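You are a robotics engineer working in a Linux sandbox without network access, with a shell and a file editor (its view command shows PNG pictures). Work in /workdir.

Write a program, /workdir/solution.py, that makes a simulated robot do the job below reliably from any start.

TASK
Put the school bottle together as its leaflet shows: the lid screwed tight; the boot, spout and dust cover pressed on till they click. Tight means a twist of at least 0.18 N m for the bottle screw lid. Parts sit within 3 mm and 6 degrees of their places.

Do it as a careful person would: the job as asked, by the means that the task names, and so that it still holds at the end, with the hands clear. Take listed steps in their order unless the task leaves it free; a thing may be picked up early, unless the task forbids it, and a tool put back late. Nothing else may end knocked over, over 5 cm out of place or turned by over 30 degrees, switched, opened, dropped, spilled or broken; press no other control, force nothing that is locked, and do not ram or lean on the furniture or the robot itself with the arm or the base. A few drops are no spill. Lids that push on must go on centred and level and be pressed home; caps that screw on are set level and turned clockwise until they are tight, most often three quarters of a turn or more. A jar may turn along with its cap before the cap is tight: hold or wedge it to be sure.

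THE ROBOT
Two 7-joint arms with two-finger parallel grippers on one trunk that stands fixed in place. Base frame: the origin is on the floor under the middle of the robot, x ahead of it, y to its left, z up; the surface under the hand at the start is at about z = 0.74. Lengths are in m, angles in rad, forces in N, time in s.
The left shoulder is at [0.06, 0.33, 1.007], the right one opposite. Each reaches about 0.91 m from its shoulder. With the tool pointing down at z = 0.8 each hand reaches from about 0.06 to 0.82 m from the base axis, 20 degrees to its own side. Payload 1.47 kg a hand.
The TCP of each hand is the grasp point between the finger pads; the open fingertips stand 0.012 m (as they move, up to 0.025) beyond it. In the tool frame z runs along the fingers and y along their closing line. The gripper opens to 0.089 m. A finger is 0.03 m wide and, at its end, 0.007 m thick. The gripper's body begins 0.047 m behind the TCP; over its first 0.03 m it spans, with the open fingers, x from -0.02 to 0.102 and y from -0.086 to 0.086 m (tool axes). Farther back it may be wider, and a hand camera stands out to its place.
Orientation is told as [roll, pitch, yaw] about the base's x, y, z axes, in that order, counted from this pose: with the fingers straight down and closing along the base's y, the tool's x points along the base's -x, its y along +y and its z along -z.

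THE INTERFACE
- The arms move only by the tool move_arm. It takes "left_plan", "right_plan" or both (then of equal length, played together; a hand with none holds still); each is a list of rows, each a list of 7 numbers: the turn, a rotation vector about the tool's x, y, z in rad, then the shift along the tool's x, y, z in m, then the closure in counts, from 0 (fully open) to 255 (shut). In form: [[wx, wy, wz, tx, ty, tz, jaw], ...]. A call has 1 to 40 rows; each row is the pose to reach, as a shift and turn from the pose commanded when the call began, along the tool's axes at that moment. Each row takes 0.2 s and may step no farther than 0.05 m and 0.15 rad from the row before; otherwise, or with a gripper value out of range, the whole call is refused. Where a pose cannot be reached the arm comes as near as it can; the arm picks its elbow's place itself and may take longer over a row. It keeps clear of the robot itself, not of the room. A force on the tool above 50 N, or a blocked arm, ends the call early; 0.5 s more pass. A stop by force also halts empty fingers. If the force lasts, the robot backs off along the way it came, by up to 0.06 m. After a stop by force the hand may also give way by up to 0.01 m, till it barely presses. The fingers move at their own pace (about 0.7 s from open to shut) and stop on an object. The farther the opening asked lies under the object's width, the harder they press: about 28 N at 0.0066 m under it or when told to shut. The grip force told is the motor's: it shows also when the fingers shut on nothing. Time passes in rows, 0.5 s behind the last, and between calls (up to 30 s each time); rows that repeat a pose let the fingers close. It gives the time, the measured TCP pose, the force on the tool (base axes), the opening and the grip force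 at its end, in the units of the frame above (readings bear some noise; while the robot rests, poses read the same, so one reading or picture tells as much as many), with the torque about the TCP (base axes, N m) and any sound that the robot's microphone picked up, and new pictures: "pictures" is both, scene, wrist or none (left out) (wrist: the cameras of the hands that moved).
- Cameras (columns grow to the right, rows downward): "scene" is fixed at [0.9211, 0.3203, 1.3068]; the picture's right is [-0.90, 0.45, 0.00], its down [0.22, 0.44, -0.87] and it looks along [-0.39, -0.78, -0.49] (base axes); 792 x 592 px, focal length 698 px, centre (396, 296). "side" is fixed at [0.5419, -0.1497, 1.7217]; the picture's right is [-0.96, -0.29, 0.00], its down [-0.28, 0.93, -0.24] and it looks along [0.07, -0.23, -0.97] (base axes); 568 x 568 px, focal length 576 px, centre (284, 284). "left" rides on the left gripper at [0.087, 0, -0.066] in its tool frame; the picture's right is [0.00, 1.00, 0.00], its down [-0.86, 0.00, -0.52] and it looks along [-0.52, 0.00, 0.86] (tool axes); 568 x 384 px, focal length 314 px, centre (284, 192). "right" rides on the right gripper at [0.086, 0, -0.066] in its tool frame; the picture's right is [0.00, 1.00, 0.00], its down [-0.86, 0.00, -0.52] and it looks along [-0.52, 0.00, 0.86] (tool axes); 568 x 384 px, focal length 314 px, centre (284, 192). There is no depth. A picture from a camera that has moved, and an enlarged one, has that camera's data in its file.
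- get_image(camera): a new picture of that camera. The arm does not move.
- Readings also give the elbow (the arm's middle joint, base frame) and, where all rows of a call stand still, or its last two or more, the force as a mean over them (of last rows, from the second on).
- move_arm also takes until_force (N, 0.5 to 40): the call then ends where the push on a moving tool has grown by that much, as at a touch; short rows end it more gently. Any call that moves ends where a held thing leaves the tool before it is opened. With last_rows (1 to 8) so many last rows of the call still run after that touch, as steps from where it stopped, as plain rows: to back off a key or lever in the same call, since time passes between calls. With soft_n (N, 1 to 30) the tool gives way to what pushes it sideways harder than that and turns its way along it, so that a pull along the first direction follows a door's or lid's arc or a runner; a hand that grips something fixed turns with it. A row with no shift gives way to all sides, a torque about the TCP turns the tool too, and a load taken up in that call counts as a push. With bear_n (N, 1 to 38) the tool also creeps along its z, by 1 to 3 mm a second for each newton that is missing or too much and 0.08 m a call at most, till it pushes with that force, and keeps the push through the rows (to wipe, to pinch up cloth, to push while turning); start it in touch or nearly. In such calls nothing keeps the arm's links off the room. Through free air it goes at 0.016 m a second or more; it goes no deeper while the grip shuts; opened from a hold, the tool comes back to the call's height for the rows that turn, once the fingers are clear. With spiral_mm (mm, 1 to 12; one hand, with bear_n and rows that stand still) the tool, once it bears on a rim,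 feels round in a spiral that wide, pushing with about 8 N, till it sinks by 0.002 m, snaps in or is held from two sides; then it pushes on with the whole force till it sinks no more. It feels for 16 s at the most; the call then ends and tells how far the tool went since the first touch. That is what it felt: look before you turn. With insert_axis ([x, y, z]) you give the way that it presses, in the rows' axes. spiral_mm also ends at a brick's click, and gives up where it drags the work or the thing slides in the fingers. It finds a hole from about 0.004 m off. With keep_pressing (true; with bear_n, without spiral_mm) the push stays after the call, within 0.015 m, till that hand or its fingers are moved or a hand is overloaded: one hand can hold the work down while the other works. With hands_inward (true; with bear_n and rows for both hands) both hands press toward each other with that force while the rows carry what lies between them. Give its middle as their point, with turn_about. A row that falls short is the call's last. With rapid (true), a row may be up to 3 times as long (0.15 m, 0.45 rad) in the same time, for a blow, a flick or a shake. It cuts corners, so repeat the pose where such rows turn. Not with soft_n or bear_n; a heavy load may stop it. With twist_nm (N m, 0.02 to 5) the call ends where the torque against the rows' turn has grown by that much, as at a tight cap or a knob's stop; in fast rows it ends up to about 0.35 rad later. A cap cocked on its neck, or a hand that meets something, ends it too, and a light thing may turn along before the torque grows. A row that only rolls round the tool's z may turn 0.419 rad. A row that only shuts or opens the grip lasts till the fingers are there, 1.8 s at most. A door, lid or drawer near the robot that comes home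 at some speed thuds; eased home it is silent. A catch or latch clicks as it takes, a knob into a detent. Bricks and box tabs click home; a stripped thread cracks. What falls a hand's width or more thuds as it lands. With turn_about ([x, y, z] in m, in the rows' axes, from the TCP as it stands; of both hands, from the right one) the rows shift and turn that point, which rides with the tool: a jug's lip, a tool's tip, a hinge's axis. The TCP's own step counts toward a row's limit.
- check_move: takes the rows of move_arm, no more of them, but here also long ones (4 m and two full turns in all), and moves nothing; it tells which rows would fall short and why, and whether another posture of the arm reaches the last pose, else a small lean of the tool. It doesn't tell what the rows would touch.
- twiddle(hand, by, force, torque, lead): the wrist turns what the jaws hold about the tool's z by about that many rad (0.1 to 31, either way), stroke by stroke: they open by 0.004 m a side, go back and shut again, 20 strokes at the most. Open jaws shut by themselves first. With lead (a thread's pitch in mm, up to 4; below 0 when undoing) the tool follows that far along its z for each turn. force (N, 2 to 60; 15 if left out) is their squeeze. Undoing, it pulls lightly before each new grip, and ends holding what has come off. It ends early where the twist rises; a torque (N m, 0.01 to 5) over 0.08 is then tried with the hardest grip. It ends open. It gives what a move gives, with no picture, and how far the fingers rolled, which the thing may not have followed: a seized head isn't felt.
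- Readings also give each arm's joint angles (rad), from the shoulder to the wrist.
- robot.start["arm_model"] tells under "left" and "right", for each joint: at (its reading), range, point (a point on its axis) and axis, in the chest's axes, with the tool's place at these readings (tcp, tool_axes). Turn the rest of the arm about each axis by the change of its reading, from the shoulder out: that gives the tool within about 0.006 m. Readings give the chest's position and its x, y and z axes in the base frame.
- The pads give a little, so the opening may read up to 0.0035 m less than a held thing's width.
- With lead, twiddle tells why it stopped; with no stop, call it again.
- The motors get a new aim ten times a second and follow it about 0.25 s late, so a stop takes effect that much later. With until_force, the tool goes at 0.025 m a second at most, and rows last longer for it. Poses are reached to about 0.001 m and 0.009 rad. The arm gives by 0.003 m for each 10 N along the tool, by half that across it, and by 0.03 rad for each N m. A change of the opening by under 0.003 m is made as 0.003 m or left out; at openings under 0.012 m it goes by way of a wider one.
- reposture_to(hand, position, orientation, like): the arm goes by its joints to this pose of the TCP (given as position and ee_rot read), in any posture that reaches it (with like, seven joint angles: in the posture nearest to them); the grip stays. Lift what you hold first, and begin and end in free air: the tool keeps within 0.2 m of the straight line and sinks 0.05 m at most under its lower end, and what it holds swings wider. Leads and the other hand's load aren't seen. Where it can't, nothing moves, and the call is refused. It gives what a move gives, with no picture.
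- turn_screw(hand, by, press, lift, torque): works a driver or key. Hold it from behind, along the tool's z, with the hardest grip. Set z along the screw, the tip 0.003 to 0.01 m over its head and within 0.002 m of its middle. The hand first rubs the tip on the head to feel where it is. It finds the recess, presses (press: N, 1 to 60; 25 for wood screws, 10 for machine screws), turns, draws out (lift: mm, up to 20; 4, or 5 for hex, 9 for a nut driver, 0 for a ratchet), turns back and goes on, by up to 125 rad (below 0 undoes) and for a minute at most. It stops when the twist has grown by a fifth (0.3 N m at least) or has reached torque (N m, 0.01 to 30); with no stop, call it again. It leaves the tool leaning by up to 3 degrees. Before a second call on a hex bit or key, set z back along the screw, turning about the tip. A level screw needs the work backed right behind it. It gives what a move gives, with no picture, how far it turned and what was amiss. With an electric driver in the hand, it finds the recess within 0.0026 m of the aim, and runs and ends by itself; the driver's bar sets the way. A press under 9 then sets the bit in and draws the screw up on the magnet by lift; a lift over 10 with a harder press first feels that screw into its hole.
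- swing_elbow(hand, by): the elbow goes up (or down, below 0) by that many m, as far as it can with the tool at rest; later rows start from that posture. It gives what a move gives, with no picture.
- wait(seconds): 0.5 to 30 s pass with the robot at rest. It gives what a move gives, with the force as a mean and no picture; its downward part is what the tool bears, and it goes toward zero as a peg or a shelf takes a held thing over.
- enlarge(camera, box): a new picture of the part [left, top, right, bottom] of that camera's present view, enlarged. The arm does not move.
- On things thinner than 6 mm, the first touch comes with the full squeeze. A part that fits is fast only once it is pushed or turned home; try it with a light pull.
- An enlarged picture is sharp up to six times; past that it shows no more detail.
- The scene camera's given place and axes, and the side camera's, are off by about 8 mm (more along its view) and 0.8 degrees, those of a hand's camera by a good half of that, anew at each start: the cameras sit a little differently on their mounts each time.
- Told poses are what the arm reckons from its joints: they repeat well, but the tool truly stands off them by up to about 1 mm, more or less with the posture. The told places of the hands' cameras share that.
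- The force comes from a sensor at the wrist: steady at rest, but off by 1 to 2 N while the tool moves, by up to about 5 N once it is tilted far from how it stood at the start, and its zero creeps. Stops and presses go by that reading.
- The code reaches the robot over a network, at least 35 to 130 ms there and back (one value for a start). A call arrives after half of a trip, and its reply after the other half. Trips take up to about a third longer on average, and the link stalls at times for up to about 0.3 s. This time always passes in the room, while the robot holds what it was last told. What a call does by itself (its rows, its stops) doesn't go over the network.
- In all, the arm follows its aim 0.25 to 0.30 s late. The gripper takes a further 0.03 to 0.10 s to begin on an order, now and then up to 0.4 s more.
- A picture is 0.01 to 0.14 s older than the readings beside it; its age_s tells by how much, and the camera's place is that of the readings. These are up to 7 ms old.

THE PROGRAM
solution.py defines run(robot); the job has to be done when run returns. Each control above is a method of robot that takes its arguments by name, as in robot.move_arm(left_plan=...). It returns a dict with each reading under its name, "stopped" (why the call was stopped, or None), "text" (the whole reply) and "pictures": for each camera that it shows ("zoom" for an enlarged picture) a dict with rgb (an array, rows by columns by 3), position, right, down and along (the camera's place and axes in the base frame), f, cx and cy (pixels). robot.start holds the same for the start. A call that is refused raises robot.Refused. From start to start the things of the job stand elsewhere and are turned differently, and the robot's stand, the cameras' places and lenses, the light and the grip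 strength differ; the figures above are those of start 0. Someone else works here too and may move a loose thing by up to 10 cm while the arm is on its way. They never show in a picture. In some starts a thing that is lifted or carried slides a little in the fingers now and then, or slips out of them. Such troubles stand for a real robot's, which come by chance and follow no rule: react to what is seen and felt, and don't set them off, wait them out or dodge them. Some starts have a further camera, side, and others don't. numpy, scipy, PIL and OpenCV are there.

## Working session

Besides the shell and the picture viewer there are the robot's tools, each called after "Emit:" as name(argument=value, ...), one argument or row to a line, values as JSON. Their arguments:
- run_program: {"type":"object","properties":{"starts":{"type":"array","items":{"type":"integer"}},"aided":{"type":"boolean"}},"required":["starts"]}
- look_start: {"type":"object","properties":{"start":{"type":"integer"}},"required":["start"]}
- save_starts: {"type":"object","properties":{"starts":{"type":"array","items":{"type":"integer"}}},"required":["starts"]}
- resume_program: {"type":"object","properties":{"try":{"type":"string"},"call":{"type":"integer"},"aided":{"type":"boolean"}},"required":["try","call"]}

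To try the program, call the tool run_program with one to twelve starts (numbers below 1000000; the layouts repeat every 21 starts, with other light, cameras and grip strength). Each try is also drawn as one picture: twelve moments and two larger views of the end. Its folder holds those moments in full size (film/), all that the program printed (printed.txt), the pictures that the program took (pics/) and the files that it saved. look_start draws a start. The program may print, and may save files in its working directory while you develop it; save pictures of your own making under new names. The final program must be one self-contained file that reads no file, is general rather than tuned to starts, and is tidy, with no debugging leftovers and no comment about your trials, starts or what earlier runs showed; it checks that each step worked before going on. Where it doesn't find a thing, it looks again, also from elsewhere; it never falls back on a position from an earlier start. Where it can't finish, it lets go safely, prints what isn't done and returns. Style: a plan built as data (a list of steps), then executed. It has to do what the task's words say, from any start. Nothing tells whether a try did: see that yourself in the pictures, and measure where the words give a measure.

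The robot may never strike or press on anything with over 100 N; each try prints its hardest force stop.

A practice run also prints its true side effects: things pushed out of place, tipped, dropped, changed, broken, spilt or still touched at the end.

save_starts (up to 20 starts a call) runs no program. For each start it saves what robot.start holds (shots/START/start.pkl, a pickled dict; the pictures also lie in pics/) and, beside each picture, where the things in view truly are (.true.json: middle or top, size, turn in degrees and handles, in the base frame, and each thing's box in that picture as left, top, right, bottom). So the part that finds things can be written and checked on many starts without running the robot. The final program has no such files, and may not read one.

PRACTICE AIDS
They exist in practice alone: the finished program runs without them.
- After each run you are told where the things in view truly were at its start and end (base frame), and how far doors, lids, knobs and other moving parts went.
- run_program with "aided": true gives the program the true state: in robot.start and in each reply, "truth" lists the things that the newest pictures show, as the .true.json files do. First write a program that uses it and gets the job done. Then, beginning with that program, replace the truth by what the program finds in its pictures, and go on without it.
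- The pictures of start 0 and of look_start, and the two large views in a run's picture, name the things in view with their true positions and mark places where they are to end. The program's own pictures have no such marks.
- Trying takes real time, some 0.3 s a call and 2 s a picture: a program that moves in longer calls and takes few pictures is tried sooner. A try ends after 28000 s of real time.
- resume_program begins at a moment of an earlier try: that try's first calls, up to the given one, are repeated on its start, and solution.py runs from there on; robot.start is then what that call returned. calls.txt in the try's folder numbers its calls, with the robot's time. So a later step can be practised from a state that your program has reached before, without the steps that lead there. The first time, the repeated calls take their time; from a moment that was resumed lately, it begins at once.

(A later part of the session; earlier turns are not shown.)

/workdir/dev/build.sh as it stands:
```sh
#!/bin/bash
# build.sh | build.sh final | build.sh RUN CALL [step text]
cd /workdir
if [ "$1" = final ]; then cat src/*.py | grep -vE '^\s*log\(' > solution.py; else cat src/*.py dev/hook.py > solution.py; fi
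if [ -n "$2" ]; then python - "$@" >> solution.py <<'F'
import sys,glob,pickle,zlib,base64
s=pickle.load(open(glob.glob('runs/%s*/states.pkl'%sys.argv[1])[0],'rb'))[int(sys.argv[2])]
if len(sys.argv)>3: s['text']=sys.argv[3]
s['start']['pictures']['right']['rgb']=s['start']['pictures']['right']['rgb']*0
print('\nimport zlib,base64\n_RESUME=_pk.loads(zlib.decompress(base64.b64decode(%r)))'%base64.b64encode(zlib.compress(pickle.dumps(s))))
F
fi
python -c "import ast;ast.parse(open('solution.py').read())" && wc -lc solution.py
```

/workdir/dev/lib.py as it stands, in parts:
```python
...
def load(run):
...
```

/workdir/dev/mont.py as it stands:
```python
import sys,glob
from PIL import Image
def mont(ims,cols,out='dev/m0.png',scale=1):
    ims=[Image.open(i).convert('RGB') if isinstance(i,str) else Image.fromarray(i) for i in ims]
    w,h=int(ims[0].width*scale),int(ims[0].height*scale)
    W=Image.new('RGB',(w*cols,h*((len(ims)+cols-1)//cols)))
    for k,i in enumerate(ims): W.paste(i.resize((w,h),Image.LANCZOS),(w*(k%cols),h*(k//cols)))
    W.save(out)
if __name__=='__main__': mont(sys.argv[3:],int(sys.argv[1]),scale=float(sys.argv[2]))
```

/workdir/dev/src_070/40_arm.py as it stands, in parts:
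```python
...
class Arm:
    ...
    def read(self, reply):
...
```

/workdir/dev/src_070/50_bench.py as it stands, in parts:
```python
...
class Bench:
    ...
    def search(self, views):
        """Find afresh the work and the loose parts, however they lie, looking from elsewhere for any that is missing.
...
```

View /workdir/runs/072_start50009/film.png

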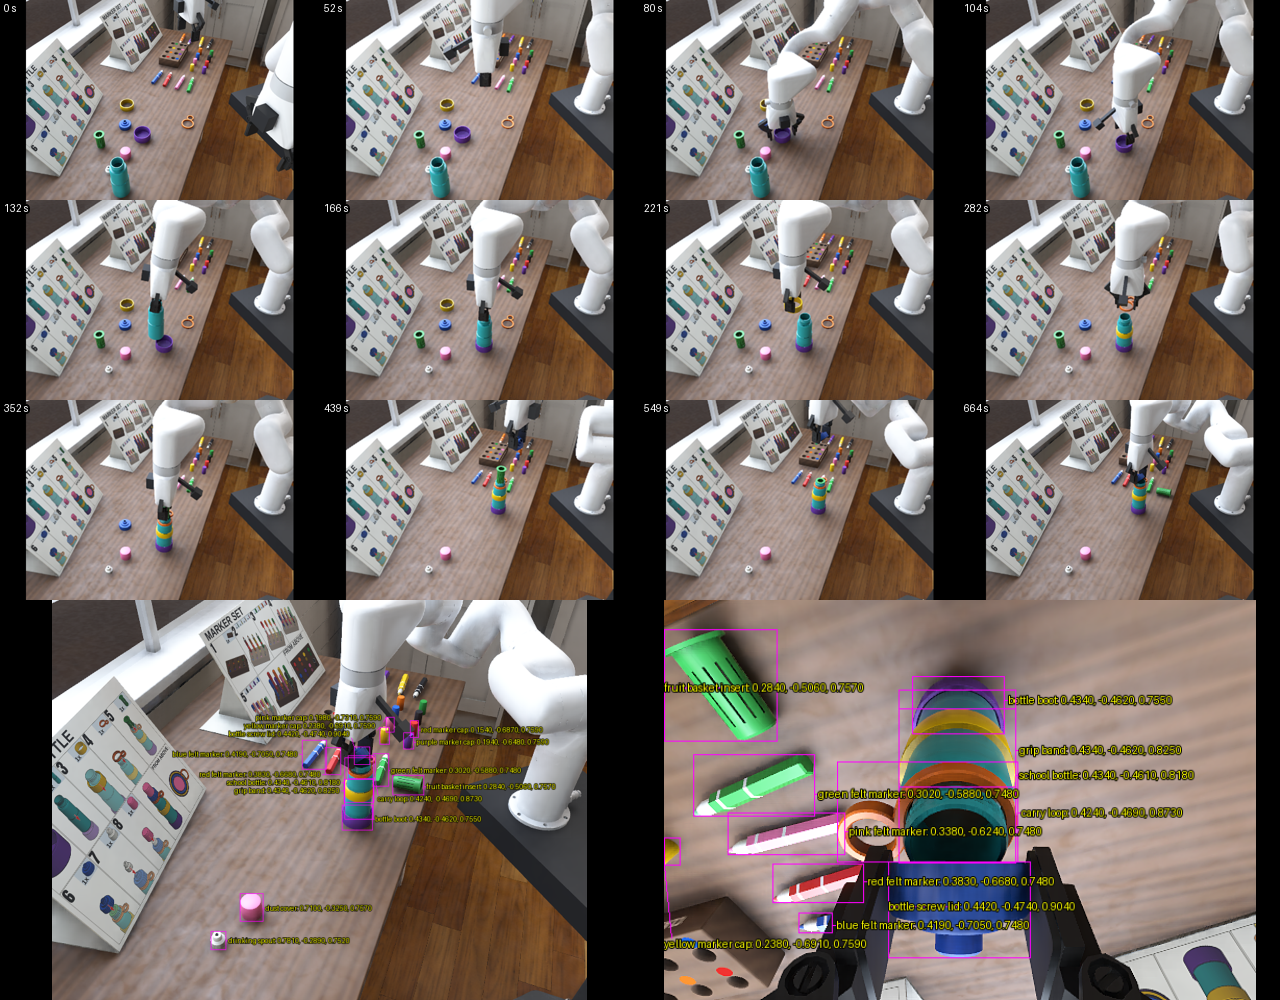

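```bash
cd /workdir; ls runs/072_start50009/pics/*.png | tail -n 16; ls runs/072_start50009/film; sed -n 195,260p runs/072_start50009/calls.txt | tr '\n' ';'; sed -n 335,345p src/60_job.py; sed -n 340,380p src/60_job.py; cat dev/lib.py
```

```text
runs/072_start50009/pics/229_right.png
runs/072_start50009/pics/230_zoom.png
runs/072_start50009/pics/235_right.png
runs/072_start50009/pics/236_zoom.png
runs/072_start50009/pics/244_right.png
runs/072_start50009/pics/245_zoom.png
runs/072_start50009/pics/246_zoom.png
runs/072_start50009/pics/259_right.png
runs/072_start50009/pics/266_right.png
runs/072_start50009/pics/267_zoom.png
runs/072_start50009/pics/271_right.png
runs/072_start50009/pics/272_zoom.png
runs/072_start50009/pics/276_right.png
runs/072_start50009/pics/277_zoom.png
runs/072_start50009/pics/287_right.png
runs/072_start50009/pics/288_zoom.png
00_0s.png
01_52s.png
02_80s.png
03_104s.png
04_132s.png
05_166s.png
06_221s.png
07_282s.png
08_352s.png
09_439s.png
10_549s.png
11_664s.png
195 302.5 s move_arm;196 305.6 s move_arm;197 309.8 s move_arm;198 310.9 s move_arm;199 311.0 s get_image;200 311.5 s enlarge;201 312.5 s move_arm;202 314.8 s move_arm;203 315.9 s move_arm;204 316.1 s get_image;205 316.6 s enlarge;206 317.8 s move_arm;207 319.2 s move_arm;208 320.2 s move_arm;209 322.5 s move_arm;210 324.6 s move_arm;211 326.1 s move_arm;212 327.2 s move_arm;213 327.3 s get_image;214 327.7 s enlarge;215 328.8 s enlarge;216 331.1 s move_arm;217 332.1 s move_arm;218 333.3 s move_arm;219 334.4 s move_arm;220 336.4 s move_arm;221 337.9 s move_arm;222 339.4 s move_arm;223 341.1 s move_arm;224 342.6 s move_arm;225 344.1 s move_arm;226 345.2 s move_arm;227 345.4 s get_image;228 346.6 s move_arm;229 347.7 s move_arm;230 348.8 s move_arm;231 351.9 s move_arm;232 353.0 s move_arm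;233 353.1 s get_image;234 354.2 s enlarge;235 357.3 s move_arm;236 362.2 s move_arm;237 363.3 s move_arm;238 363.5 s get_image;239 364.0 s enlarge;240 365.1 s move_arm;241 368.2 s move_arm;242 369.2 s move_arm;243 369.4 s get_image;244 370.0 s enlarge;245 371.3 s move_arm;246 372.4 s move_arm;247 373.7 s move_arm;248 374.6 s move_arm;249 376.9 s move_arm;250 378.7 s move_arm;251 380.1 s move_arm;252 381.2 s move_arm;253 381.4 s get_image;254 381.9 s enlarge;255 384.0 s move_arm;256 384.9 s move_arm;257 388.6 s move_arm;258 389.5 s move_arm;259 390.4 s move_arm;260 394.1 s move_arm;        supports = [fit([view], BOOT, poses[BOOT], [1e-5] * 6, reach=MM)[1] for view in views]
        log("mount", self.camera.mount * 1e3, np.array(supports))
        log("locate", BOOT, poses[BOOT], 0, 0)
        if min(supports) < 0.4:
            self.camera.mount = before
            raise Retry("the views of the boot do not agree")
        self.places.update(poses)

    def lower(self, put):
        """Lower the held part toward its seat, pushing if it fits tightly. Returns how far short it is."""
        arm, part = self.right, self.right.held
            raise Retry("the views of the boot do not agree")
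        self.places.update(poses)

    def lower(self, put):
        """Lower the held part toward its seat, pushing if it fits tightly. Returns how far short it is."""
        arm, part = self.right, self.right.held
        # Beside the basket's flange the fingertips meet the neck, so it slides the last bit by itself.
        enough = 0.007 if part is BASKET else part.short + 0.002
        arm.move(put + -MM * UP, step=0.002, until_force=3)
        log("lowered", part, (arm.pose.p - put.p) * 1e3, arm.force, arm.width)
        for _ in range(60):
            if arm.pose.p[2] - put.p[2] < enough or arm.force[2] > 0.55 * arm.squeeze:
                break
            arm.push(put, 2.5 * MM)
            log("  pushed", (arm.pose.p - put.p) * 1e3, arm.force)
        arm.relax()
        return arm.pose.p[2] - put.p[2]

    def work_is_there(self):
        share = coverage(self.look(), self.work, self.places[self.work], self.bodies(self.work))
        log("there", self.work, share)
        return share is None or share > 0.25

    def bring(self, part):
        """Take the part and leave it on the work, trying a little to each side if it does not enter."""
        arm, rise = self.right, part.entry - part.seat + 0.012
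        self.pick(part)
        offsets = [0 * UP, 0 * UP] + [1.5 * MM * heading(angle) for angle in np.radians([0, 180, 60, 240, 120, 300])]
        for offset in offsets:
            R = self.plan_put(self.place(self.work).p + part.seat * UP, rise)
            self.travel(self.peek(Pose(self.places[self.work].p + (part.seat + rise) * UP, R) * self.in_hand.inverse()))
            view = self.look()
            self.see_load(view)
            put = Pose(self.locate(view, self.work).p + part.seat * UP + offset, R) * self.in_hand.inverse()
            arm.move(put + rise * UP, step=0.012, until_force=8)
            arm.settle(put + (rise - 0.007) * UP)
            short = self.lower(put)
            if short < (0.003 if part is COVER else part.entry - part.seat - 0.0025) and self.work_is_there():
                self.upright.discard(part)
                return self.release()
            arm.move(put + rise * UP, step=0.004)
import glob,pickle,sys,time,json
sys.path.insert(0,'/workdir/dev')
from mont import mont
for _f in sorted(glob.glob('/workdir/src/*.py')): exec(compile(open(_f).read(),_f,'exec'))
np.set_printoptions(precision=2,suppress=True,linewidth=200)
TN={'bottle boot':BOOT,'school bottle':BOTTLE,'grip band':BAND,'carry loop':LOOP,'fruit basket insert':BASKET,'bottle screw lid':LID,'drinking spout':SPOUT,'dust cover':COVER}
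def tposes(truth):
    P={}
    for t in truth:
        if t['name'] in TN:
            a=np.radians(t['yaw']); p=np.r_[t['centre'][:2],.74]
            if t['name']=='carry loop': p-=0.012*heading(a)
            P[TN[t['name']]]=Pose(p,turn(a*UP))
    return P
def draw(view,items,up=1,screens=()):
    im=cv2.resize(view.rgb,None,fx=up,fy=up,interpolation=cv2.INTER_CUBIC)
    for part,pose in items:
        for p in (view.project(contour(view,part,pose,list(screens)+[(o.solids,q) for o,q in items if o is not part])[0])+.5)*up-.5:
            cv2.circle(im,(int(round(p[0]*16)),int(round(p[1]*16))),8,(255,0,0),-1,cv2.LINE_AA,4)
    return im
def fingers0(p,R,w=.0888):
    e=0.012+np.sqrt(0.055**2-(0.035465-(0.0889-w)/2)**2)-0.042039
    return [([Box((-.017,.017),(s*w/2,s*(w/2+.018)),(-.06,e+.001)) for s in(-1,1)],Pose(p,R))]
PN={p.name:p for p in PARTS}
def load(run):
    import os
    d=sorted(glob.glob('/workdir/runs/%s*'%run))[0]; out=[None]
    for e in pickle.load(open(d+'/pics.pkl','rb')):
        C=Camera(); C.dazzled=run.endswith('_start0'); C.mount=e['mount']; C.cast=e['cast']
        v=View({**e['pic'],'rgb':cv2.imdecode(e['pic']['rgb'],1)},C); v.e=e; N=dict(PN); w=None
        for k,(n,p,R) in enumerate(e.get('work') or []): w=w.plus(N[n],Pose(p,R)) if k else N[n]
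        if w: N[w.name]=w
        v.work=w; v.places={N[k]:Pose(*q) for k,q in e['places'].items()}
        if 'hand' in e:
            v.hand=v.told*Pose(*e['hfc']); v.screens=[(fingers(e['width']),v.hand)]
            if e['held']: v.places[PN[e['held'][0]]]=v.hand*Pose(*e['held'][1:])
        out.append(v)
    return out
def show(run,ks,cols=3,scale=1):
    V=load(run); mont([draw(V[k],list(V[k].places.items())) for k in ks],cols,scale=scale)
log=lambda *a:None
```

```bash
cd /workdir; cat dev/mont.py; python - <<'F'
import sys,glob,cv2,numpy as np,json
sys.path.insert(0,'dev')
from mont import mont
d='runs/072_start50009/pics/'
fs=[f for f in sorted(glob.glob(d+'*.png'))][-16:]
ims=[]
for f in fs:
    im=cv2.imread(f)[:,:,::-1].copy(); j=json.load(open(f[:-4]+'.json'))
    im=cv2.resize(im,(568,384))
    cv2.putText(im,f.split('/')[-1],(5,20),0,0.7,(255,255,0),2); ims.append(im)
    print(f[-14:],np.round(j['position'],3))
mont(ims,4,scale=0.75)
F
```

```text
import sys,glob
from PIL import Image
def mont(ims,cols,out='dev/m0.png',scale=1):
    ims=[Image.open(i).convert('RGB') if isinstance(i,str) else Image.fromarray(i) for i in ims]
    w,h=int(ims[0].width*scale),int(ims[0].height*scale)
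    W=Image.new('RGB',(w*cols,h*((len(ims)+cols-1)//cols)))
    for k,i in enumerate(ims): W.paste(i.resize((w,h),Image.LANCZOS),(w*(k%cols),h*(k//cols)))
    W.save(out)
if __name__=='__main__': mont(sys.argv[3:],int(sys.argv[1]),scale=float(sys.argv[2]))
/229_right.png [ 0.71  -0.328  0.912]
s/230_zoom.png [ 0.71  -0.328  0.912]
/235_right.png [ 0.713 -0.332  0.874]
s/236_zoom.png [ 0.713 -0.332  0.874]
/244_right.png [ 0.509 -0.264  1.038]
s/245_zoom.png [ 0.509 -0.264  1.038]
s/246_zoom.png [ 0.509 -0.264  1.038]
/259_right.png [ 0.495 -0.252  1.021]
/266_right.png [ 0.502 -0.258  0.994]
s/267_zoom.png [ 0.502 -0.258  0.994]
/271_right.png [ 0.618 -0.39   0.888]
s/272_zoom.png [ 0.618 -0.39   0.888]
/276_right.png [ 0.616 -0.391  0.832]
s/277_zoom.png [ 0.616 -0.391  0.832]
/287_right.png [ 0.525 -0.276  1.   ]
s/288_zoom.png [ 0.525 -0.276  1.   ]
```

View /workdir/dev/m0.png

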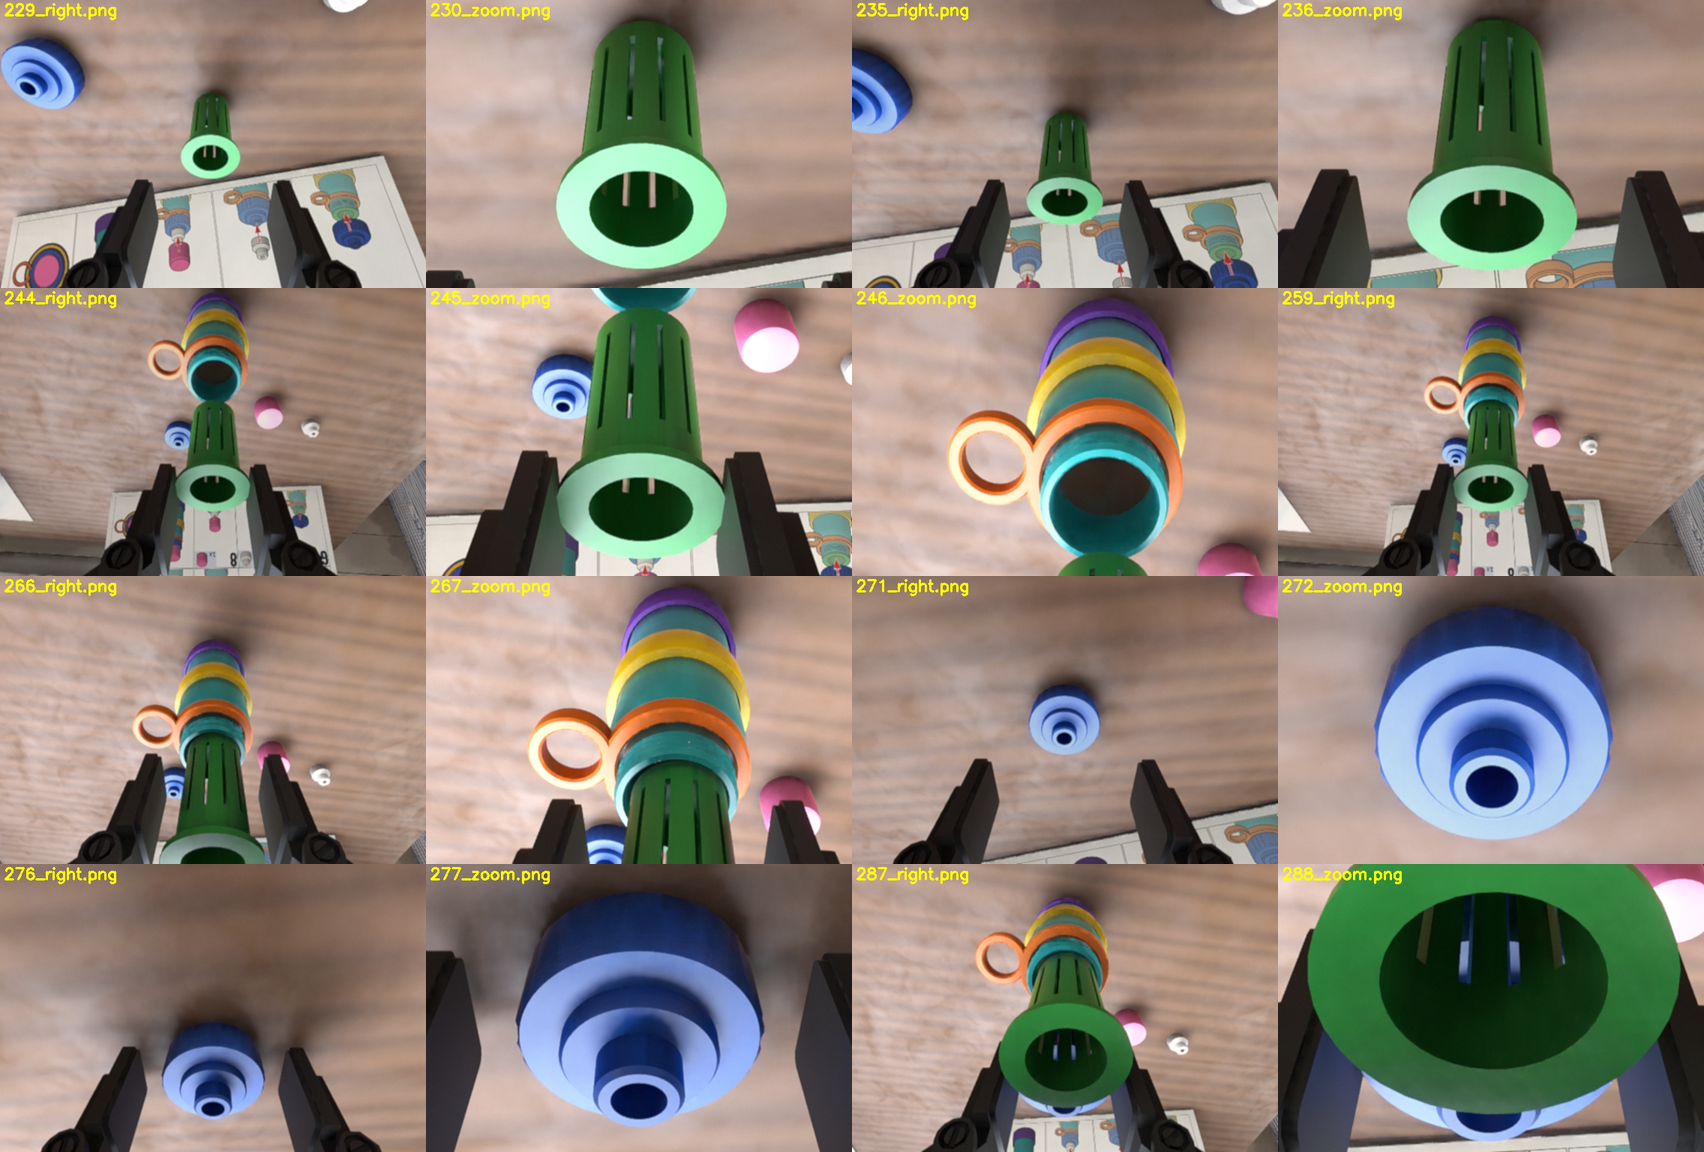

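```bash
cd /workdir; head -n 40 runs/072_start50009/calls.txt | tr '\n' ';'; cat dev/hook.py; dev/build.sh
```

```text
1 2.9 s move_arm;2 4.8 s move_arm;3 5.8 s move_arm;4 6.9 s move_arm;5 7.0 s get_image;6 9.9 s move_arm;7 11.0 s move_arm;8 11.2 s get_image;9 14.1 s move_arm;10 15.2 s move_arm;11 15.3 s get_image;12 18.5 s move_arm;13 19.6 s move_arm;14 19.7 s get_image;15 52.2 s move_arm;16 53.5 s move_arm;17 63.7 s move_arm;18 66.3 s move_arm;19 69.1 s move_arm;20 70.3 s move_arm;21 73.2 s move_arm;22 74.1 s move_arm;23 75.2 s move_arm;24 75.4 s get_image;25 75.9 s enlarge;26 77.0 s move_arm;27 80.1 s move_arm;28 81.2 s move_arm;29 81.3 s get_image;30 81.9 s enlarge;31 83.1 s move_arm;32 84.2 s move_arm;33 85.3 s move_arm;34 86.5 s move_arm;35 87.4 s move_arm;36 88.7 s move_arm;37 90.2 s move_arm;38 93.3 s move_arm;39 94.5 s move_arm;40 95.8 s move_arm;

import pickle as _pk, traceback as _tb, time as _time
_TN={'bottle boot':BOOT,'school bottle':BOTTLE,'grip band':BAND,'carry loop':LOOP,'fruit basket insert':BASKET,'bottle screw lid':LID,'drinking spout':SPOUT,'dust cover':COVER}
_S=dict(truth={},n=0,pics=[],lines=[],t=0,k=0)
def _fmt(x):
    if isinstance(x,Part): return x.name
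    if isinstance(x,Pose): return _fmt(x.p*1e3)+('' if x.lean<.002 else ' lean %.1f'%np.degrees(x.lean))
    if isinstance(x,np.ndarray): return '['+' '.join('%.*f'%(1 if np.abs(x).max()>3 else 2,v) for v in x.ravel())+']'
    if isinstance(x,(float,np.floating)): return '%.4f'%x if abs(x)<.1 else '%.2f'%x
    if isinstance(x,str) and '\n' in x: return ' | '.join(l[:200] for l in x.split('\n') if l.startswith(('left_joint','right_joint','left_elbow')) or not l.startswith(("left_","right_","chest","time_s","stops so")))
    return str(x)[:160]
def _true(part):
    t=_S['truth'].get(part if part in PARTS else BOTTLE)
    if not t: return ''
    a=np.radians(t['yaw']); p=np.array(t['centre'])-(0.012*heading(a) if part is LOOP else 0)
    return ' T[%.0f %.0f %.0f] tilt %s'%(p[0]*1e3,p[1]*1e3,t['foot_top_z'][0]*1e3,t['tilt'])
_RESUME=None
def _work(j): return j.work and [(q.name,v.p,v.R) for q,v in j.work.members.items()]
def _state(j):
    d={k:v for k,v in vars(j).items() if isinstance(v,(bool,int,float,np.ndarray,np.floating,str))}
    return dict(dz=(j.camera.dazzled,j.scene_camera.mount),upright=[q.name for q in j.upright],plain=d,places={q.name:(v.p,v.R) for q,v in j.places.items()},work=_work(j),mount=j.camera.mount,cast=j.camera.cast,opening=(j.right.opening,j.left.opening),start=_S['start'])
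def log(*a):
    if a[0]=='==': _S.setdefault('states',{})[_S['n']]=dict(_state(_S['job']),text=a[1])
    parts=[x for x in a if isinstance(x,Part)]
    a=a+((_S['job'].right.joints,) if a[0]=='==' else ())
    _S['lines'].append('%3d/%-3d '%(_S['n'],len(_S['pics']))+' '.join(_fmt(x) for x in a)+(_true(parts[0]) if parts and a[0] in('locate','search','inspect','load','perched') else ''))
class _Proxy:
    def __init__(s,r): s._r=r; s.start=r.start; s.Refused=r.Refused
    def __getattr__(s,name):
        f=getattr(s._r,name)
        def call(**k):
            r=f(**k); _S['n']+=1
            if r.get('truth') is not None and r.get('pictures'): _S['truth']={_TN[t['name']]:t for t in r['truth'] if t['name'] in _TN}
            for cam,p in (r.get('pictures') or {}).items():
                j=_S['job']
                _S['pics'].append(dict(n=_S['n'],cam=k.get('camera'),kind=cam,pic={**p,'rgb':cv2.imencode('.png',p['rgb'])[1]},read={q:v for q,v in r.items() if q not in('pictures','text')},hand=1,work=_work(j),width=j.right.width,hfc=(j.hand_from_camera.p,j.hand_from_camera.R),mount=j.camera.mount.copy(),cast=j.camera.cast,level=j.level,places={q.name:(v.p,v.R) for q,v in j.places.items()},held=j.right.held and (j.right.held.name,j.in_hand.p,j.in_hand.R)))
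            t=r.get('text','')
            odd=[l[:200] for l in t.split('\n') if l.startswith('heard') or 'reach' in l or 'clear of' in l]
            if r.get('stopped') and 'as much as was asked' not in r['stopped']: odd.append(r['stopped'][:200])
            if odd: log('   !',*odd,np.array(r.get('right_joint angles',[0])))
            return r
        return call
_init=Job.__init__
def _init2(s,robot):
    _S['start']={**robot.start,'pictures':{'right':robot.start['pictures']['right']}} if not _RESUME else _RESUME['start']
    if _RESUME: robot.start=_RESUME['start']
    _init(s,robot); _S['job']=s
    if _RESUME:
        r=robot.wait(seconds=.5); N={q.name:q for q in PARTS}
        for arm,o in zip((s.right,s.left),_RESUME['opening']): arm.read(r); arm.aim=arm.pose; arm.opening=o
        for k,(n,p,R) in enumerate(_RESUME['work'] or []): s.work=s.work.plus(N[n],Pose(p,R)) if k else N[n]
        if s.work: N[s.work.name]=s.work
        vars(s).update(_RESUME['plain']); s.places={N[k]:Pose(*v) for k,v in _RESUME['places'].items()}
        s.upright={N[k] for k in _RESUME['upright'] if k in N}
        s.camera.mount,s.camera.cast=_RESUME['mount'],_RESUME['cast']; s.camera.dazzled,s.scene_camera.mount=_RESUME.get('dz',(False,np.zeros(6)))
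        del PLAN[:[p[0] for p in PLAN].index(_RESUME['text'])]
Job.__init__=_init2
_run=run
def run(robot):
    t=_time.process_time()
    try: _run(_Proxy(robot))
    except Exception: log(_tb.format_exc()[-900:].replace('\n',' | ')); print(_tb.format_exc()[-500:])
    finally:
        open('log.txt','w').write('\n'.join(_S['lines'])+'\ncpu %.0f\n'%(_time.process_time()-t)); _pk.dump(_S['pics'],open('pics.pkl','wb')); _pk.dump(_S.get('states'),open('states.pkl','wb'))
 1815 92353 solution.py
```

Emit:
run_program(
  starts=[50009],
)

```text
start 50009: the program ran to its end; ended at 1626 s after 780 calls; force stops 0; side effects: none; picture: runs/073_start50009/film.png
truly, at the start (base frame, m): bottle boot middle [0.626, -0.382, 0.755], turned -126.0 degrees; grip band middle [0.625, -0.564, 0.751], turned -64.0 degrees; carry loop middle [0.43, -0.38, 0.744], turned -137.0 degrees; fruit basket insert middle [0.777, -0.405, 0.771], turned -72.0 degrees; school bottle middle [0.764, -0.208, 0.813], turned -154.0 degrees; bottle screw lid middle [0.667, -0.461, 0.755], turned -125.0 degrees; drinking spout middle [0.781, -0.289, 0.752], turned -113.0 degrees; dust cover middle [0.71, -0.325, 0.757], turned -122.0 degrees; green felt marker middle [0.302, -0.588, 0.748], turned -41.0 degrees; pink felt marker middle [0.338, -0.624, 0.748], turned -48.0 degrees; red felt marker middle [0.383, -0.668, 0.748], turned -43.0 degrees; blue felt marker middle [0.419, -0.705, 0.748], turned -49.0 degrees; yellow marker cap middle [0.238, -0.691, 0.759], turned -45.0 degrees; purple marker cap middle [0.194, -0.648, 0.759], turned -45.0 degrees; pink marker cap middle [0.198, -0.731, 0.759], turned -45.0 degrees; red marker cap middle [0.154, -0.687,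 0.759], turned -45.0 degrees
truly, at the end (base frame, m): bottle boot middle [0.55, -0.3, 0.762], turned -167.0 degrees; grip band middle [0.535, -0.292, 0.83], turned -71.0 degrees; carry loop middle [0.514, -0.286, 0.874], turned -179.0 degrees; fruit basket insert middle [0.519, -0.282, 0.91], turned -94.0 degrees; school bottle middle [0.537, -0.292, 0.823], turned 164.0 degrees; bottle screw lid middle [0.438, -0.47, 0.755], turned 123.0 degrees; drinking spout middle [0.781, -0.289, 0.752], turned -113.0 degrees; dust cover middle [0.71, -0.325, 0.757], turned -122.0 degrees; green felt marker middle [0.302, -0.588, 0.748], turned -41.0 degrees; packed supply bin middle [0.673, 0.43, 0.906], turned -51.0 degrees; pink felt marker middle [0.338, -0.624, 0.748], turned -48.0 degrees; red felt marker middle [0.383, -0.668, 0.748], turned -43.0 degrees; backpack middle [0.632, 0.379, 0.796], turned 135.0 degrees
set the lid on the neck: the lid is not in the fingers as it was taken
set the lid on the neck: the lid is not in the fingers as it was taken
set the lid on the neck: the hand met something on its way
set the lid on the neck: the lid is not in the fingers as it was taken
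set the lid on the neck: the assembled bottle is not where it was
set the lid on the neck: the assembled bottle has not been found
set the lid on the neck: the assembled bottle has not been found
set the lid on the neck: the assembled bottle has not been found
not done: set the lid on the neck; hold the bottle and screw the lid tight; let go of the bottle; set the spout on the lid; press the spout home; set the dust cover over the spout; press the dust cover home; take the hands clear
```

```bash
cd /workdir; grep -n "==" runs/073_start50009/log.txt | cut -c1-150; awk '/== hang the fruit/{f=1} f{print; n++} n>75{exit}' runs/073_start50009/log.txt | cut -c1-230
```

```text
1:  0/0   == find the parts and a clear spot [-1.23 -0.44 0.59 2.10 0.24 1.42 2.42]
11: 14/4   == feel the height of the table [-0.54 0.81 1.38 1.15 -0.80 1.72 -0.80]
14: 20/4   == stand the boot on the clear spot [-0.88 0.55 0.99 2.04 -0.61 0.87 1.23]
21: 37/8   == check the camera against the boot [-0.67 0.48 0.75 2.05 -0.47 0.78 2.23]
24: 52/14  == set the bottle in the boot [-1.09 0.96 1.35 1.98 -1.05 1.17 -1.43]
36: 89/24  == press the bottle into the boot [-1.16 0.87 1.57 1.88 -0.90 1.38 -1.89]
46:111/28  == slide the grip band down the bottle [-1.17 0.86 1.56 1.89 -0.89 1.36 -1.90]
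58:150/38  == lay the carry loop round the neck [-1.16 0.85 1.55 1.89 -0.88 1.35 -1.91]
70:187/48  == hang the fruit basket in the mouth [-1.09 0.51 1.30 1.92 -0.55 1.15 -0.56]
89:232/58  == set the lid on the neck [-1.16 0.72 1.48 1.90 -0.76 1.27 -1.92]
187/48  == hang the fruit basket in the mouth [-1.09 0.51 1.30 1.92 -0.55 1.15 -0.56]
187/48  grasp fruit basket 2.40 [0.00 -0.15 0.00] 0.18
193/50  locate fruit basket [776.8 -404.6 739.7] 0.52 0.96
198/52  locate fruit basket [777.0 -404.9 739.7] 0.52 0.96
202/52  closed fruit basket 0.0367 27.80 [0.20 0.50 0.00] [-0.50 1.21 0.99 0.94 -1.06 1.30 -2.00]
209/54    either [0.34 0.18 0.00] [-0.16 -0.00 0.02] 0.98 [0.03 0.18 0.38] [-0.17 -0.00 0.03] 0.98
209/54  load fruit basket 0.98 0.56
210/55  locate assembled bottle [570.2 -310.3 739.7] 0.63 0.83
215/55  lowered fruit basket [0.2 0.1 56.0] [0.00 0.40 0.30] 0.0367
216/55    pushed [0.3 -0.1 56.0] [-0.1 -0.4 3.7]
217/55    pushed [0.6 0.5 56.0] [-0.3 -1.3 9.0]
218/55    pushed [0.5 0.1 55.9] [-0.8 -0.6 11.9]
219/55    pushed [0.6 0.8 55.0] [0.7 0.4 15.0]
220/55    pushed [0.6 1.1 53.0] [-0.1 1.0 15.3]
221/55    pushed [0.4 0.3 50.8] [0.4 1.7 15.3]
222/55    pushed [-0.0 -0.1 48.7] [0.5 1.7 15.7]
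225/56  there assembled bottle 0.67
232/58    either [2.71 -2.15 0.00] [0.00 0.00 0.00] 0.22 [-4.3 -3.6 -1.8] [-2.5 4.5 0.0] 0.40
232/58  inspect fruit basket [570.4 -309.9 739.7] 0.84 off [-3.6 -4.3 -1.8] 5.16 0.40 0.53
232/58  == set the lid on the neck [-1.16 0.72 1.48 1.90 -0.76 1.27 -1.92]
232/58  grasp lid 2.40 [0.00 0.00 0.00] 0.0005
238/60  locate lid [667.1 -460.7 739.7] 0.87 0.86
243/62  locate lid [667.0 -460.8 739.7] 0.88 0.83
247/62  closed lid 0.0476 27.70 [0.30 0.60 -0.30] [-0.91 1.10 1.03 1.47 -0.99 1.15 -1.89]
254/64    either [0.41 0.02 0.00] [-0.02 -0.01 -0.00] 0.56 [-2.58 -0.04 1.90] [-0.10 -0.75 0.00] 0.58
254/64  load lid 0.56 0.35
255/65  locate assembled bottle [566.2 -307.0 739.7] 0.35 0.51
260/65  lowered lid [-0.1 0.6 18.4] [0.50 0.10 -0.20] 0.0476
261/65    pushed [0.4 -0.3 18.3] [0.8 0.4 4.9]
262/65    pushed [0.0 -0.3 16.7] [0.6 -0.1 5.1]
263/65    pushed [-0.3 0.0 13.7] [0.3 0.4 4.3]
264/65    pushed [-0.1 -0.2 11.1] [0.3 0.5 4.2]
265/65    pushed [0.8 0.3 9.3] [0.6 0.1 5.9]
266/65    pushed [-0.6 -0.2 7.5] [0.7 0.3 6.2]
269/66  there assembled bottle 0.0565
276/68    either [-0.04 -0.23 0.00] [0.07 0.00 0.00] 0.13 [-5.7 -1.0 17.7] [0.7 -9.9 0.1] 0.42
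276/68  load lid 0.42 0.0670
276/68  RETRY the lid is not in the fingers as it was taken
279/68  untwisted [-1.67 0.19 1.76 1.72 -0.18 1.46 -0.68]
282/68  untwisted [-2.20 0.37 2.31 1.93 -0.27 1.46 1.04]
285/68  untwisted [-2.56 0.51 2.61 2.10 -0.25 1.50 2.67]
290/68  stand [0.0 0.4 8.9] 0.0476 [-1.79 1.58 1.62 2.35 -1.54 1.62 -1.48]
295/68  untwisted [-1.03 -0.64 0.61 2.14 0.35 1.55 2.61]
308/72  search assembled bottle [570.4 -310.0 739.7] 0.64
308/72  search lid [444.3 -466.2 739.7] 0.80
308/72  search dust cover [710.6 -324.7 739.7] 0.77
308/72  search spout [781.0 -288.3 739.7] 0.69
308/72  grasp lid 1.20 [0.00 0.00 0.00] 0.0000
313/74  locate lid [443.9 -465.7 739.7] 0.89 0.96
318/76  locate lid [444.0 -465.4 739.7] 0.85 0.93
320/76  closed lid 0.0480 27.30 [0.40 0.90 -0.40] [-1.73 0.94 1.38 2.37 -1.21 1.02 -0.38]
327/78    either [0.69 0.07 0.00] [-0.15 -0.01 0.00] 0.66 [0.39 0.02 0.21] [-0.09 -0.30 0.00] 0.66
327/78  load lid 0.66 0.45
328/79  locate assembled bottle [570.4 -302.5 739.7] 0.35 0.50
333/79  lowered lid [-0.8 -0.0 18.7] [0.40 0.50 -1.00] 0.0480
334/79    pushed [-0.6 -0.7 15.3] [0.00 0.50 -0.90]
335/79    pushed [0.9 -0.0 13.2] [0.10 0.50 -0.70]
336/79    pushed [-0.1 -0.6 10.7] [0.20 0.40 -0.70]
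337/79    pushed [-0.5 0.4 8.4] [0.30 0.30 -0.80]
338/79    pushed [0.5 0.4 8.1] [0.50 0.10 2.90]
339/79    pushed [0.2 0.3 8.1] [0.8 0.2 5.9]
340/79    pushed [0.1 -0.3 4.9] [0.8 -0.1 6.0]
343/80  there assembled bottle 0.10
350/82    either [-1.01 1.64 -0.00] [0.59 0.05 -0.00] 0.22 [-2.87 0.87 -0.19] [-5.7 3.6 -0.0] 0.40
350/82  load lid 0.40 0.21
351/83  locate assembled bottle [566.4 -300.3 739.7] 0.50 0.85
356/83  lowered lid [0.51 0.22 1.53] [0.40 0.50 -0.40] 0.0476
359/84  there assembled bottle 0.0888
366/86    either [0.12 -0.74 0.02] [1.76 0.89 -0.21] 0.35 [-0.28 -1.04 -0.39] [3.3 -2.0 -0.0] 0.36
366/86  load lid 0.35 0.12
366/86  RETRY the lid is not in the fingers as it was taken
369/86  untwisted [-1.31 0.52 1.67 1.61 -0.47 1.66 -0.41]
372/86  untwisted [-2.10 0.44 2.25 1.94 -0.30 1.46 1.10]
375/86  untwisted [-2.56 0.52 2.62 2.11 -0.26 1.49 2.68]
380/86  stand [1.6 0.6 15.0] 0.0476 [-1.70 1.51 1.63 2.33 -1.53 1.69 -1.38]
385/86  untwisted [-1.03 -0.65 0.61 2.14 0.35 1.55 2.62]
```

```bash
cd /workdir; python - <<'F'
import glob,re,collections,numpy as np
F=collections.defaultdict(list); I=collections.defaultdict(list)
for f in sorted(glob.glob('runs/0[3-7]*/log.txt')):
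    L=open(f).read().split('\n'); cur=None
    for i,l in enumerate(L):
        m=re.search(r'lowered (.*?) \[',l)
        if m:
            fs=[];last=float(re.findall(r'\[(.*?)\]',l)[0].split()[2])
            for k in L[i+1:]:
                if 'pushed' not in k:
                    if '!' in k: continue
                    break
                a=re.findall(r'\[(.*?)\]',k); fs.append(float(a[1].split()[2])); last=float(a[0].split()[2])
            F[m[1]].append((max(fs,default=0),last,f[5:-8]))
        m=re.search(r'inspect (.*?) \[.*?\] (\S+) off \[(.*?)\] (\S+) (\S+) (\S+)',l)
        if m: I[m[1]].append((float(m[5]),float(m[6]),float(m[4]),np.linalg.norm([float(x) for x in m[3].split()[:2]]),f[5:-8]))
for k,v in F.items():
    v.sort(reverse=True); print(k,len(v),'n>3N',sum(x[0]>3 for x in v),[(x[0],x[1],x[2][4:]) for x in v[:12]])
print()
for k,v in I.items():
    v.sort(); print(k,len(v),'median',np.median([x[0] for x in v]),[(x[0],x[1],round(x[2]),round(x[3],1),x[4]) for x in v[:7]])
F
grep -h "untwisted" runs/06[5-9]*/log.txt runs/07[01]*/log.txt | cut -c1-90 | awk '{print}' | head -40
```

```text
bottle 72 n>3N 3 [(17.7, 4.7, 'start305'), (16.9, 25.2, 'start9'), (4.1, 2.89, 'start18'), (2.1, 2.41, 'start15'), (1.8, 1.31, 'start105'), (1.3, 3.1, 'start104'), (0.1, 1.82, 'start5523'), (0, 2.05, 'start40'), (0, 2.04, 'start306'), (0, 2.04, 'start101'), (0, 1.98, 'start6630'), (0, 1.85, 'start11')]
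grip band 68 n>3N 3 [(9.2, 1.46, 'start308'), (7.8, 0.9, 'start30003'), (4.1, 1.49, 'start18'), (0.7, 0.92, 'start13'), (0.5, 0.21, 'start13296'), (0.5, 0.11, 'start0'), (0.3, 1.4, 'start103'), (0.2, 1.32, 'start1009'), (0.2, 1.21, 'start19'), (0.2, 0.51, 'start0'), (0.1, 0.69, 'start7'), (0, 1.89, 'start1018')]
carry loop 65 n>3N 2 [(7.4, 1.71, 'start12185'), (6.7, 1.63, 'start14408'), (1.5, 16.5, 'start113'), (0.6, -0.09, 'start1016'), (0.3, 0.79, 'start9'), (0.2, 1.94, 'start0'), (0.1, 0.32, 'start1009'), (0.0, 1.4, 'start1018'), (0.0, 0.42, 'start1011'), (0, 0.39, 'start302'), (0, 0.3, 'start108'), (0, 0.11, 'start0')]
fruit basket 61 n>3N 30 [(18.5, 2.48, 'start5'), (17.3, 2.51, 'start40'), (16.0, 54.3, 'start1011'), (15.9, 56.4, 'start302'), (15.7, 48.7, 'start50009'), (15.6, 55.3, 'start12'), (15.5, 45.3, 'start195'), (14.9, 6.7, 'start304'), (14.6, 1.37, 'start7'), (14.4, 6.6, 'start4417'), (13.8, 6.5, 'start120'), (13.6, 6.2, 'start161')]
lid 68 n>3N 9 [(15.8, 8.5, 'start50009'), (10.0, 6.6, 'start50009'), (8.7, 7.5, 'start50009'), (7.4, 7.5, 'start50009'), (6.2, 7.5, 'start50009'), (6.2, 7.0, 'start50009'), (6.0, 4.9, 'start50009'), (3.4, 7.9, 'start13296'), (3.1, 7.5, 'start0'), (2.7, 6.1, 'start161'), (0.3, 7.2, 'start1014'), (0.1, 7.6, 'start1012')]
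spout 79 n>3N 53 [(19.8, 7.6, 'start1018'), (17.6, 5.5, 'start161'), (17.5, 6.4, 'start1018'), (17.1, 5.2, 'start1018'), (17.1, 5.1, 'start1016'), (17.0, 7.3, 'start1009'), (17.0, 6.2, 'start1018'), (16.9, 5.2, 'start1016'), (16.8, 6.1, 'start1016'), (16.8, 5.8, 'start14408'), (16.6, 6.3, 'start172'), (16.4, 6.0, 'start172')]
dust cover 62 n>3N 9 [(19.2, 4.3, 'start306'), (19.2, 3.6, 'start306'), (16.8, 19.1, 'start195'), (12.2, 1.5, 'start9'), (6.5, 0.19, 'start0'), (5.4, 1.32, 'start10'), (5.4, 1.22, 'start0'), (3.9, 1.8, 'start1019'), (3.2, 2.15, 'start108'), (0.6, 1.5, 'start1009'), (0.6, 0.9, 'start40'), (0, 2.71, 'start1018')]

bottle 144 median 0.91 [(0.53, 1.0, 0, np.float64(0.7), '068_start0'), (0.58, 0.96, 0, np.float64(0.6), '070_start0'), (0.58, 0.97, 0, np.float64(0.3), '066_start0'), (0.58, 1.0, 0, np.float64(0.1), '070_start0'), (0.58, 1.0, 0, np.float64(0.6), '066_start0'), (0.59, 0.98, 2, np.float64(3.5), '069_start0'), (0.65, 0.99, 1, np.float64(1.8), '068_start0')]
grip band 68 median 0.83 [(0.67, 1.0, 0, np.float64(1.8), '061_start0'), (0.69, 0.99, 0, np.float64(0.1), '070_start0'), (0.72, 0.98, 0, np.float64(0.2), '068_start0'), (0.72, 1.0, 0, np.float64(0.3), '067_start0'), (0.75, 0.8, 0, np.float64(0.7), '041_start134'), (0.75, 0.96, 0, np.float64(0.8), '071_start303'), (0.75, 0.98, 0, np.float64(0.1), '066_start0')]
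carry loop 110 median 0.65 [(0.16, 0.24, 0, np.float64(2.2), '065_start102'), (0.18, 0.13, 0, np.float64(1.6), '065_start102'), (0.18, 0.21, 0, np.float64(0.8), '065_start102'), (0.19, 0.25, 0, np.float64(0.9), '065_start102'), (0.19, 0.47, 0, np.float64(3.1), '066_start0'), (0.2, 0.22, 0, np.float64(0.8), '065_start102'), (0.2, 0.47, 0, np.float64(2.8), '066_start0')]
fruit basket 65 median 0.95 [(0.23, 0.78, 0, np.float64(3.0), '033_start12'), (0.24, 0.76, 0, np.float64(2.6), '071_start302'), (0.27, 0.76, 0, np.float64(2.7), '043_start1011'), (0.3, 0.74, 6, np.float64(5.7), '041_start195'), (0.4, 0.53, 5, np.float64(5.6), '073_start50009'), (0.58, 0.92, 0, np.float64(1.1), '070_start0'), (0.58, 0.96, 0, np.float64(1.3), '067_start0')]
lid 120 median 0.94 [(0.54, 0.93, 0, np.float64(0.4), '070_start0'), (0.61, 0.96, 0, np.float64(0.3), '067_start0'), (0.75, 1.0, 0, np.float64(0.8), '061_start0'), (0.77, 0.89, 2, np.float64(0.4), '070_start0'), (0.8, 0.71, 0, np.float64(0.2), '033_start18'), (0.81, 0.64, 0, np.float64(0.4), '032_start40'), (0.83, 0.8, 0, np.float64(0.1), '043_start1017')]
spout 118 median 1.0 [(0.44, 0.94, 0, np.float64(0.4), '070_start0'), (0.49, 0.78, 0, np.float64(2.4), '070_start0'), (0.76, 1.0, 0, np.float64(1.1), '061_start0'), (0.83, 1.0, 0, np.float64(0.8), '061_start0'), (0.91, 0.74, 0, np.float64(0.4), '041_start195'), (0.93, 0.74, 0, np.float64(0.8), '063_start30003'), (0.96, 0.75, 0, np.float64(0.8), '063_start30003')]
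dust cover 127 median 0.88 [(0.52, 0.91, 0, np.float64(0.1), '070_start0'), (0.53, 0.87, 0, np.float64(0.2), '070_start0'), (0.67, 0.83, 0, np.float64(0.1), '041_start120'), (0.68, 0.86, 0, np.float64(0.1), '033_start14'), (0.7, 0.89, 0, np.float64(0.8), '041_start108'), (0.72, 0.87, 0, np.float64(0.1), '057_start4417'), (0.72, 1.0, 0, np.float64(0.7), '061_start0')]
194/42  untwisted [-0.94 -0.61 0.56 2.14 0.30 1.54 2.67]
272/64  untwisted [-0.93 -0.61 0.56 2.15 0.31 1.53 2.67]
603/156 untwisted [-0.94 -0.61 0.56 2.14 0.31 1.53 2.66]
511/141 untwisted [-1.03 -0.65 0.62 2.14 0.35 1.55 2.62]
226/52  untwisted [-1.00 -0.63 0.60 2.14 0.34 1.55 2.63]
500/130 untwisted [-1.01 -0.64 0.60 2.14 0.34 1.55 2.62]
508/122 untwisted [-1.02 -0.64 0.61 2.14 0.35 1.55 2.62]
569/137 untwisted [-1.03 -0.64 0.61 2.14 0.35 1.55 2.62]
246/62  untwisted [-1.07 -0.66 0.64 2.14 0.37 1.56 2.60]
495/117 untwisted [-1.07 -0.66 0.64 2.14 0.37 1.56 2.60]
158/39  untwisted [-1.02 -0.64 0.61 2.14 0.34 1.55 2.63]
188/47  untwisted [-1.03 -0.64 0.61 2.14 0.36 1.55 2.62]
423/92  untwisted [-1.02 -0.64 0.60 2.14 0.35 1.55 2.63]
187/43  untwisted [-1.07 -0.66 0.64 2.14 0.37 1.56 2.60]
253/61  untwisted [-1.07 -0.66 0.64 2.14 0.38 1.57 2.59]
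321/79  untwisted [-1.07 -0.66 0.63 2.14 0.37 1.56 2.60]
390/97  untwisted [-1.07 -0.66 0.63 2.14 0.37 1.56 2.60]
 67/17  untwisted [-1.06 -0.66 0.63 2.14 0.37 1.56 2.59]
408/99  untwisted [-1.07 -0.66 0.64 2.14 0.37 1.56 2.59]
433/107 untwisted [-1.06 -0.65 0.63 2.14 0.37 1.56 2.60]
460/115 untwisted [-1.07 -0.67 0.64 2.14 0.37 1.56 2.60]
485/123 untwisted [-1.08 -0.67 0.64 2.14 0.38 1.56 2.59]
510/131 untwisted [-1.05 -0.65 0.62 2.14 0.36 1.56 2.61]
535/138 untwisted [-1.07 -0.66 0.63 2.14 0.37 1.56 2.60]
560/146 untwisted [-1.05 -0.65 0.62 2.14 0.36 1.56 2.61]
129/31  untwisted [-1.07 -0.67 0.64 2.14 0.37 1.56 2.59]
251/63  untwisted [-1.06 -0.65 0.63 2.14 0.37 1.56 2.60]
321/85  untwisted [-1.08 -0.66 0.64 2.14 0.38 1.57 2.59]
395/107 untwisted [-1.07 -0.66 0.64 2.14 0.37 1.56 2.60]
127/33  untwisted [-1.06 -0.66 0.63 2.14 0.37 1.56 2.60]
132/32  untwisted [-1.07 -0.65 0.63 2.14 0.37 1.56 2.60]
478/109 untwisted [-1.06 -0.66 0.63 2.14 0.37 1.56 2.60]
169/40  untwisted [-1.07 -0.66 0.64 2.14 0.37 1.56 2.60]
209/49  untwisted [-1.07 -0.66 0.64 2.14 0.37 1.57 2.60]
258/64  untwisted [-1.07 -0.66 0.63 2.14 0.37 1.56 2.60]
307/79  untwisted [-1.07 -0.66 0.63 2.14 0.38 1.56 2.60]
356/94  untwisted [-1.06 -0.66 0.63 2.14 0.37 1.56 2.60]
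404/109 untwisted [-1.07 -0.66 0.63 2.14 0.38 1.56 2.60]
453/124 untwisted [-1.07 -0.66 0.63 2.14 0.37 1.56 2.60]
501/139 untwisted [-1.07 -0.66 0.64 2.14 0.37 1.56 2.60]
```

```bash
cd /workdir; cat > solution.py <<'F'
import numpy as np
def run(robot):
    r=robot.wait(seconds=.5)
    print(r['right_position'],r['right_ee_rot'],r['right_joint angles'],r['right_gripper_width'])
    like=[-1.23,-0.44,0.59,2.10,0.24,1.42,2.42]
    try:
        print(robot.reposture_to(hand='right',position=[0.39,-0.38,1.087],orientation=[0,0,0],like=like)['text'][:300])
    except robot.Refused as e: print('REFUSED',e)
    for pos,ori in ((r['right_position'],r['right_ee_rot']),([0.39,-0.38,1.087],r['right_ee_rot'])):
      for lk in (like[:6]+[r['right_joint angles'][6]],None):
        try:
            r2=robot.reposture_to(hand='right',position=list(pos),orientation=list(ori),**({'like':lk} if lk else {})); print('ok',r2['right_joint angles']); return
        except robot.Refused as e: print('REFUSED',e)
F
```

```text
(no output)
```

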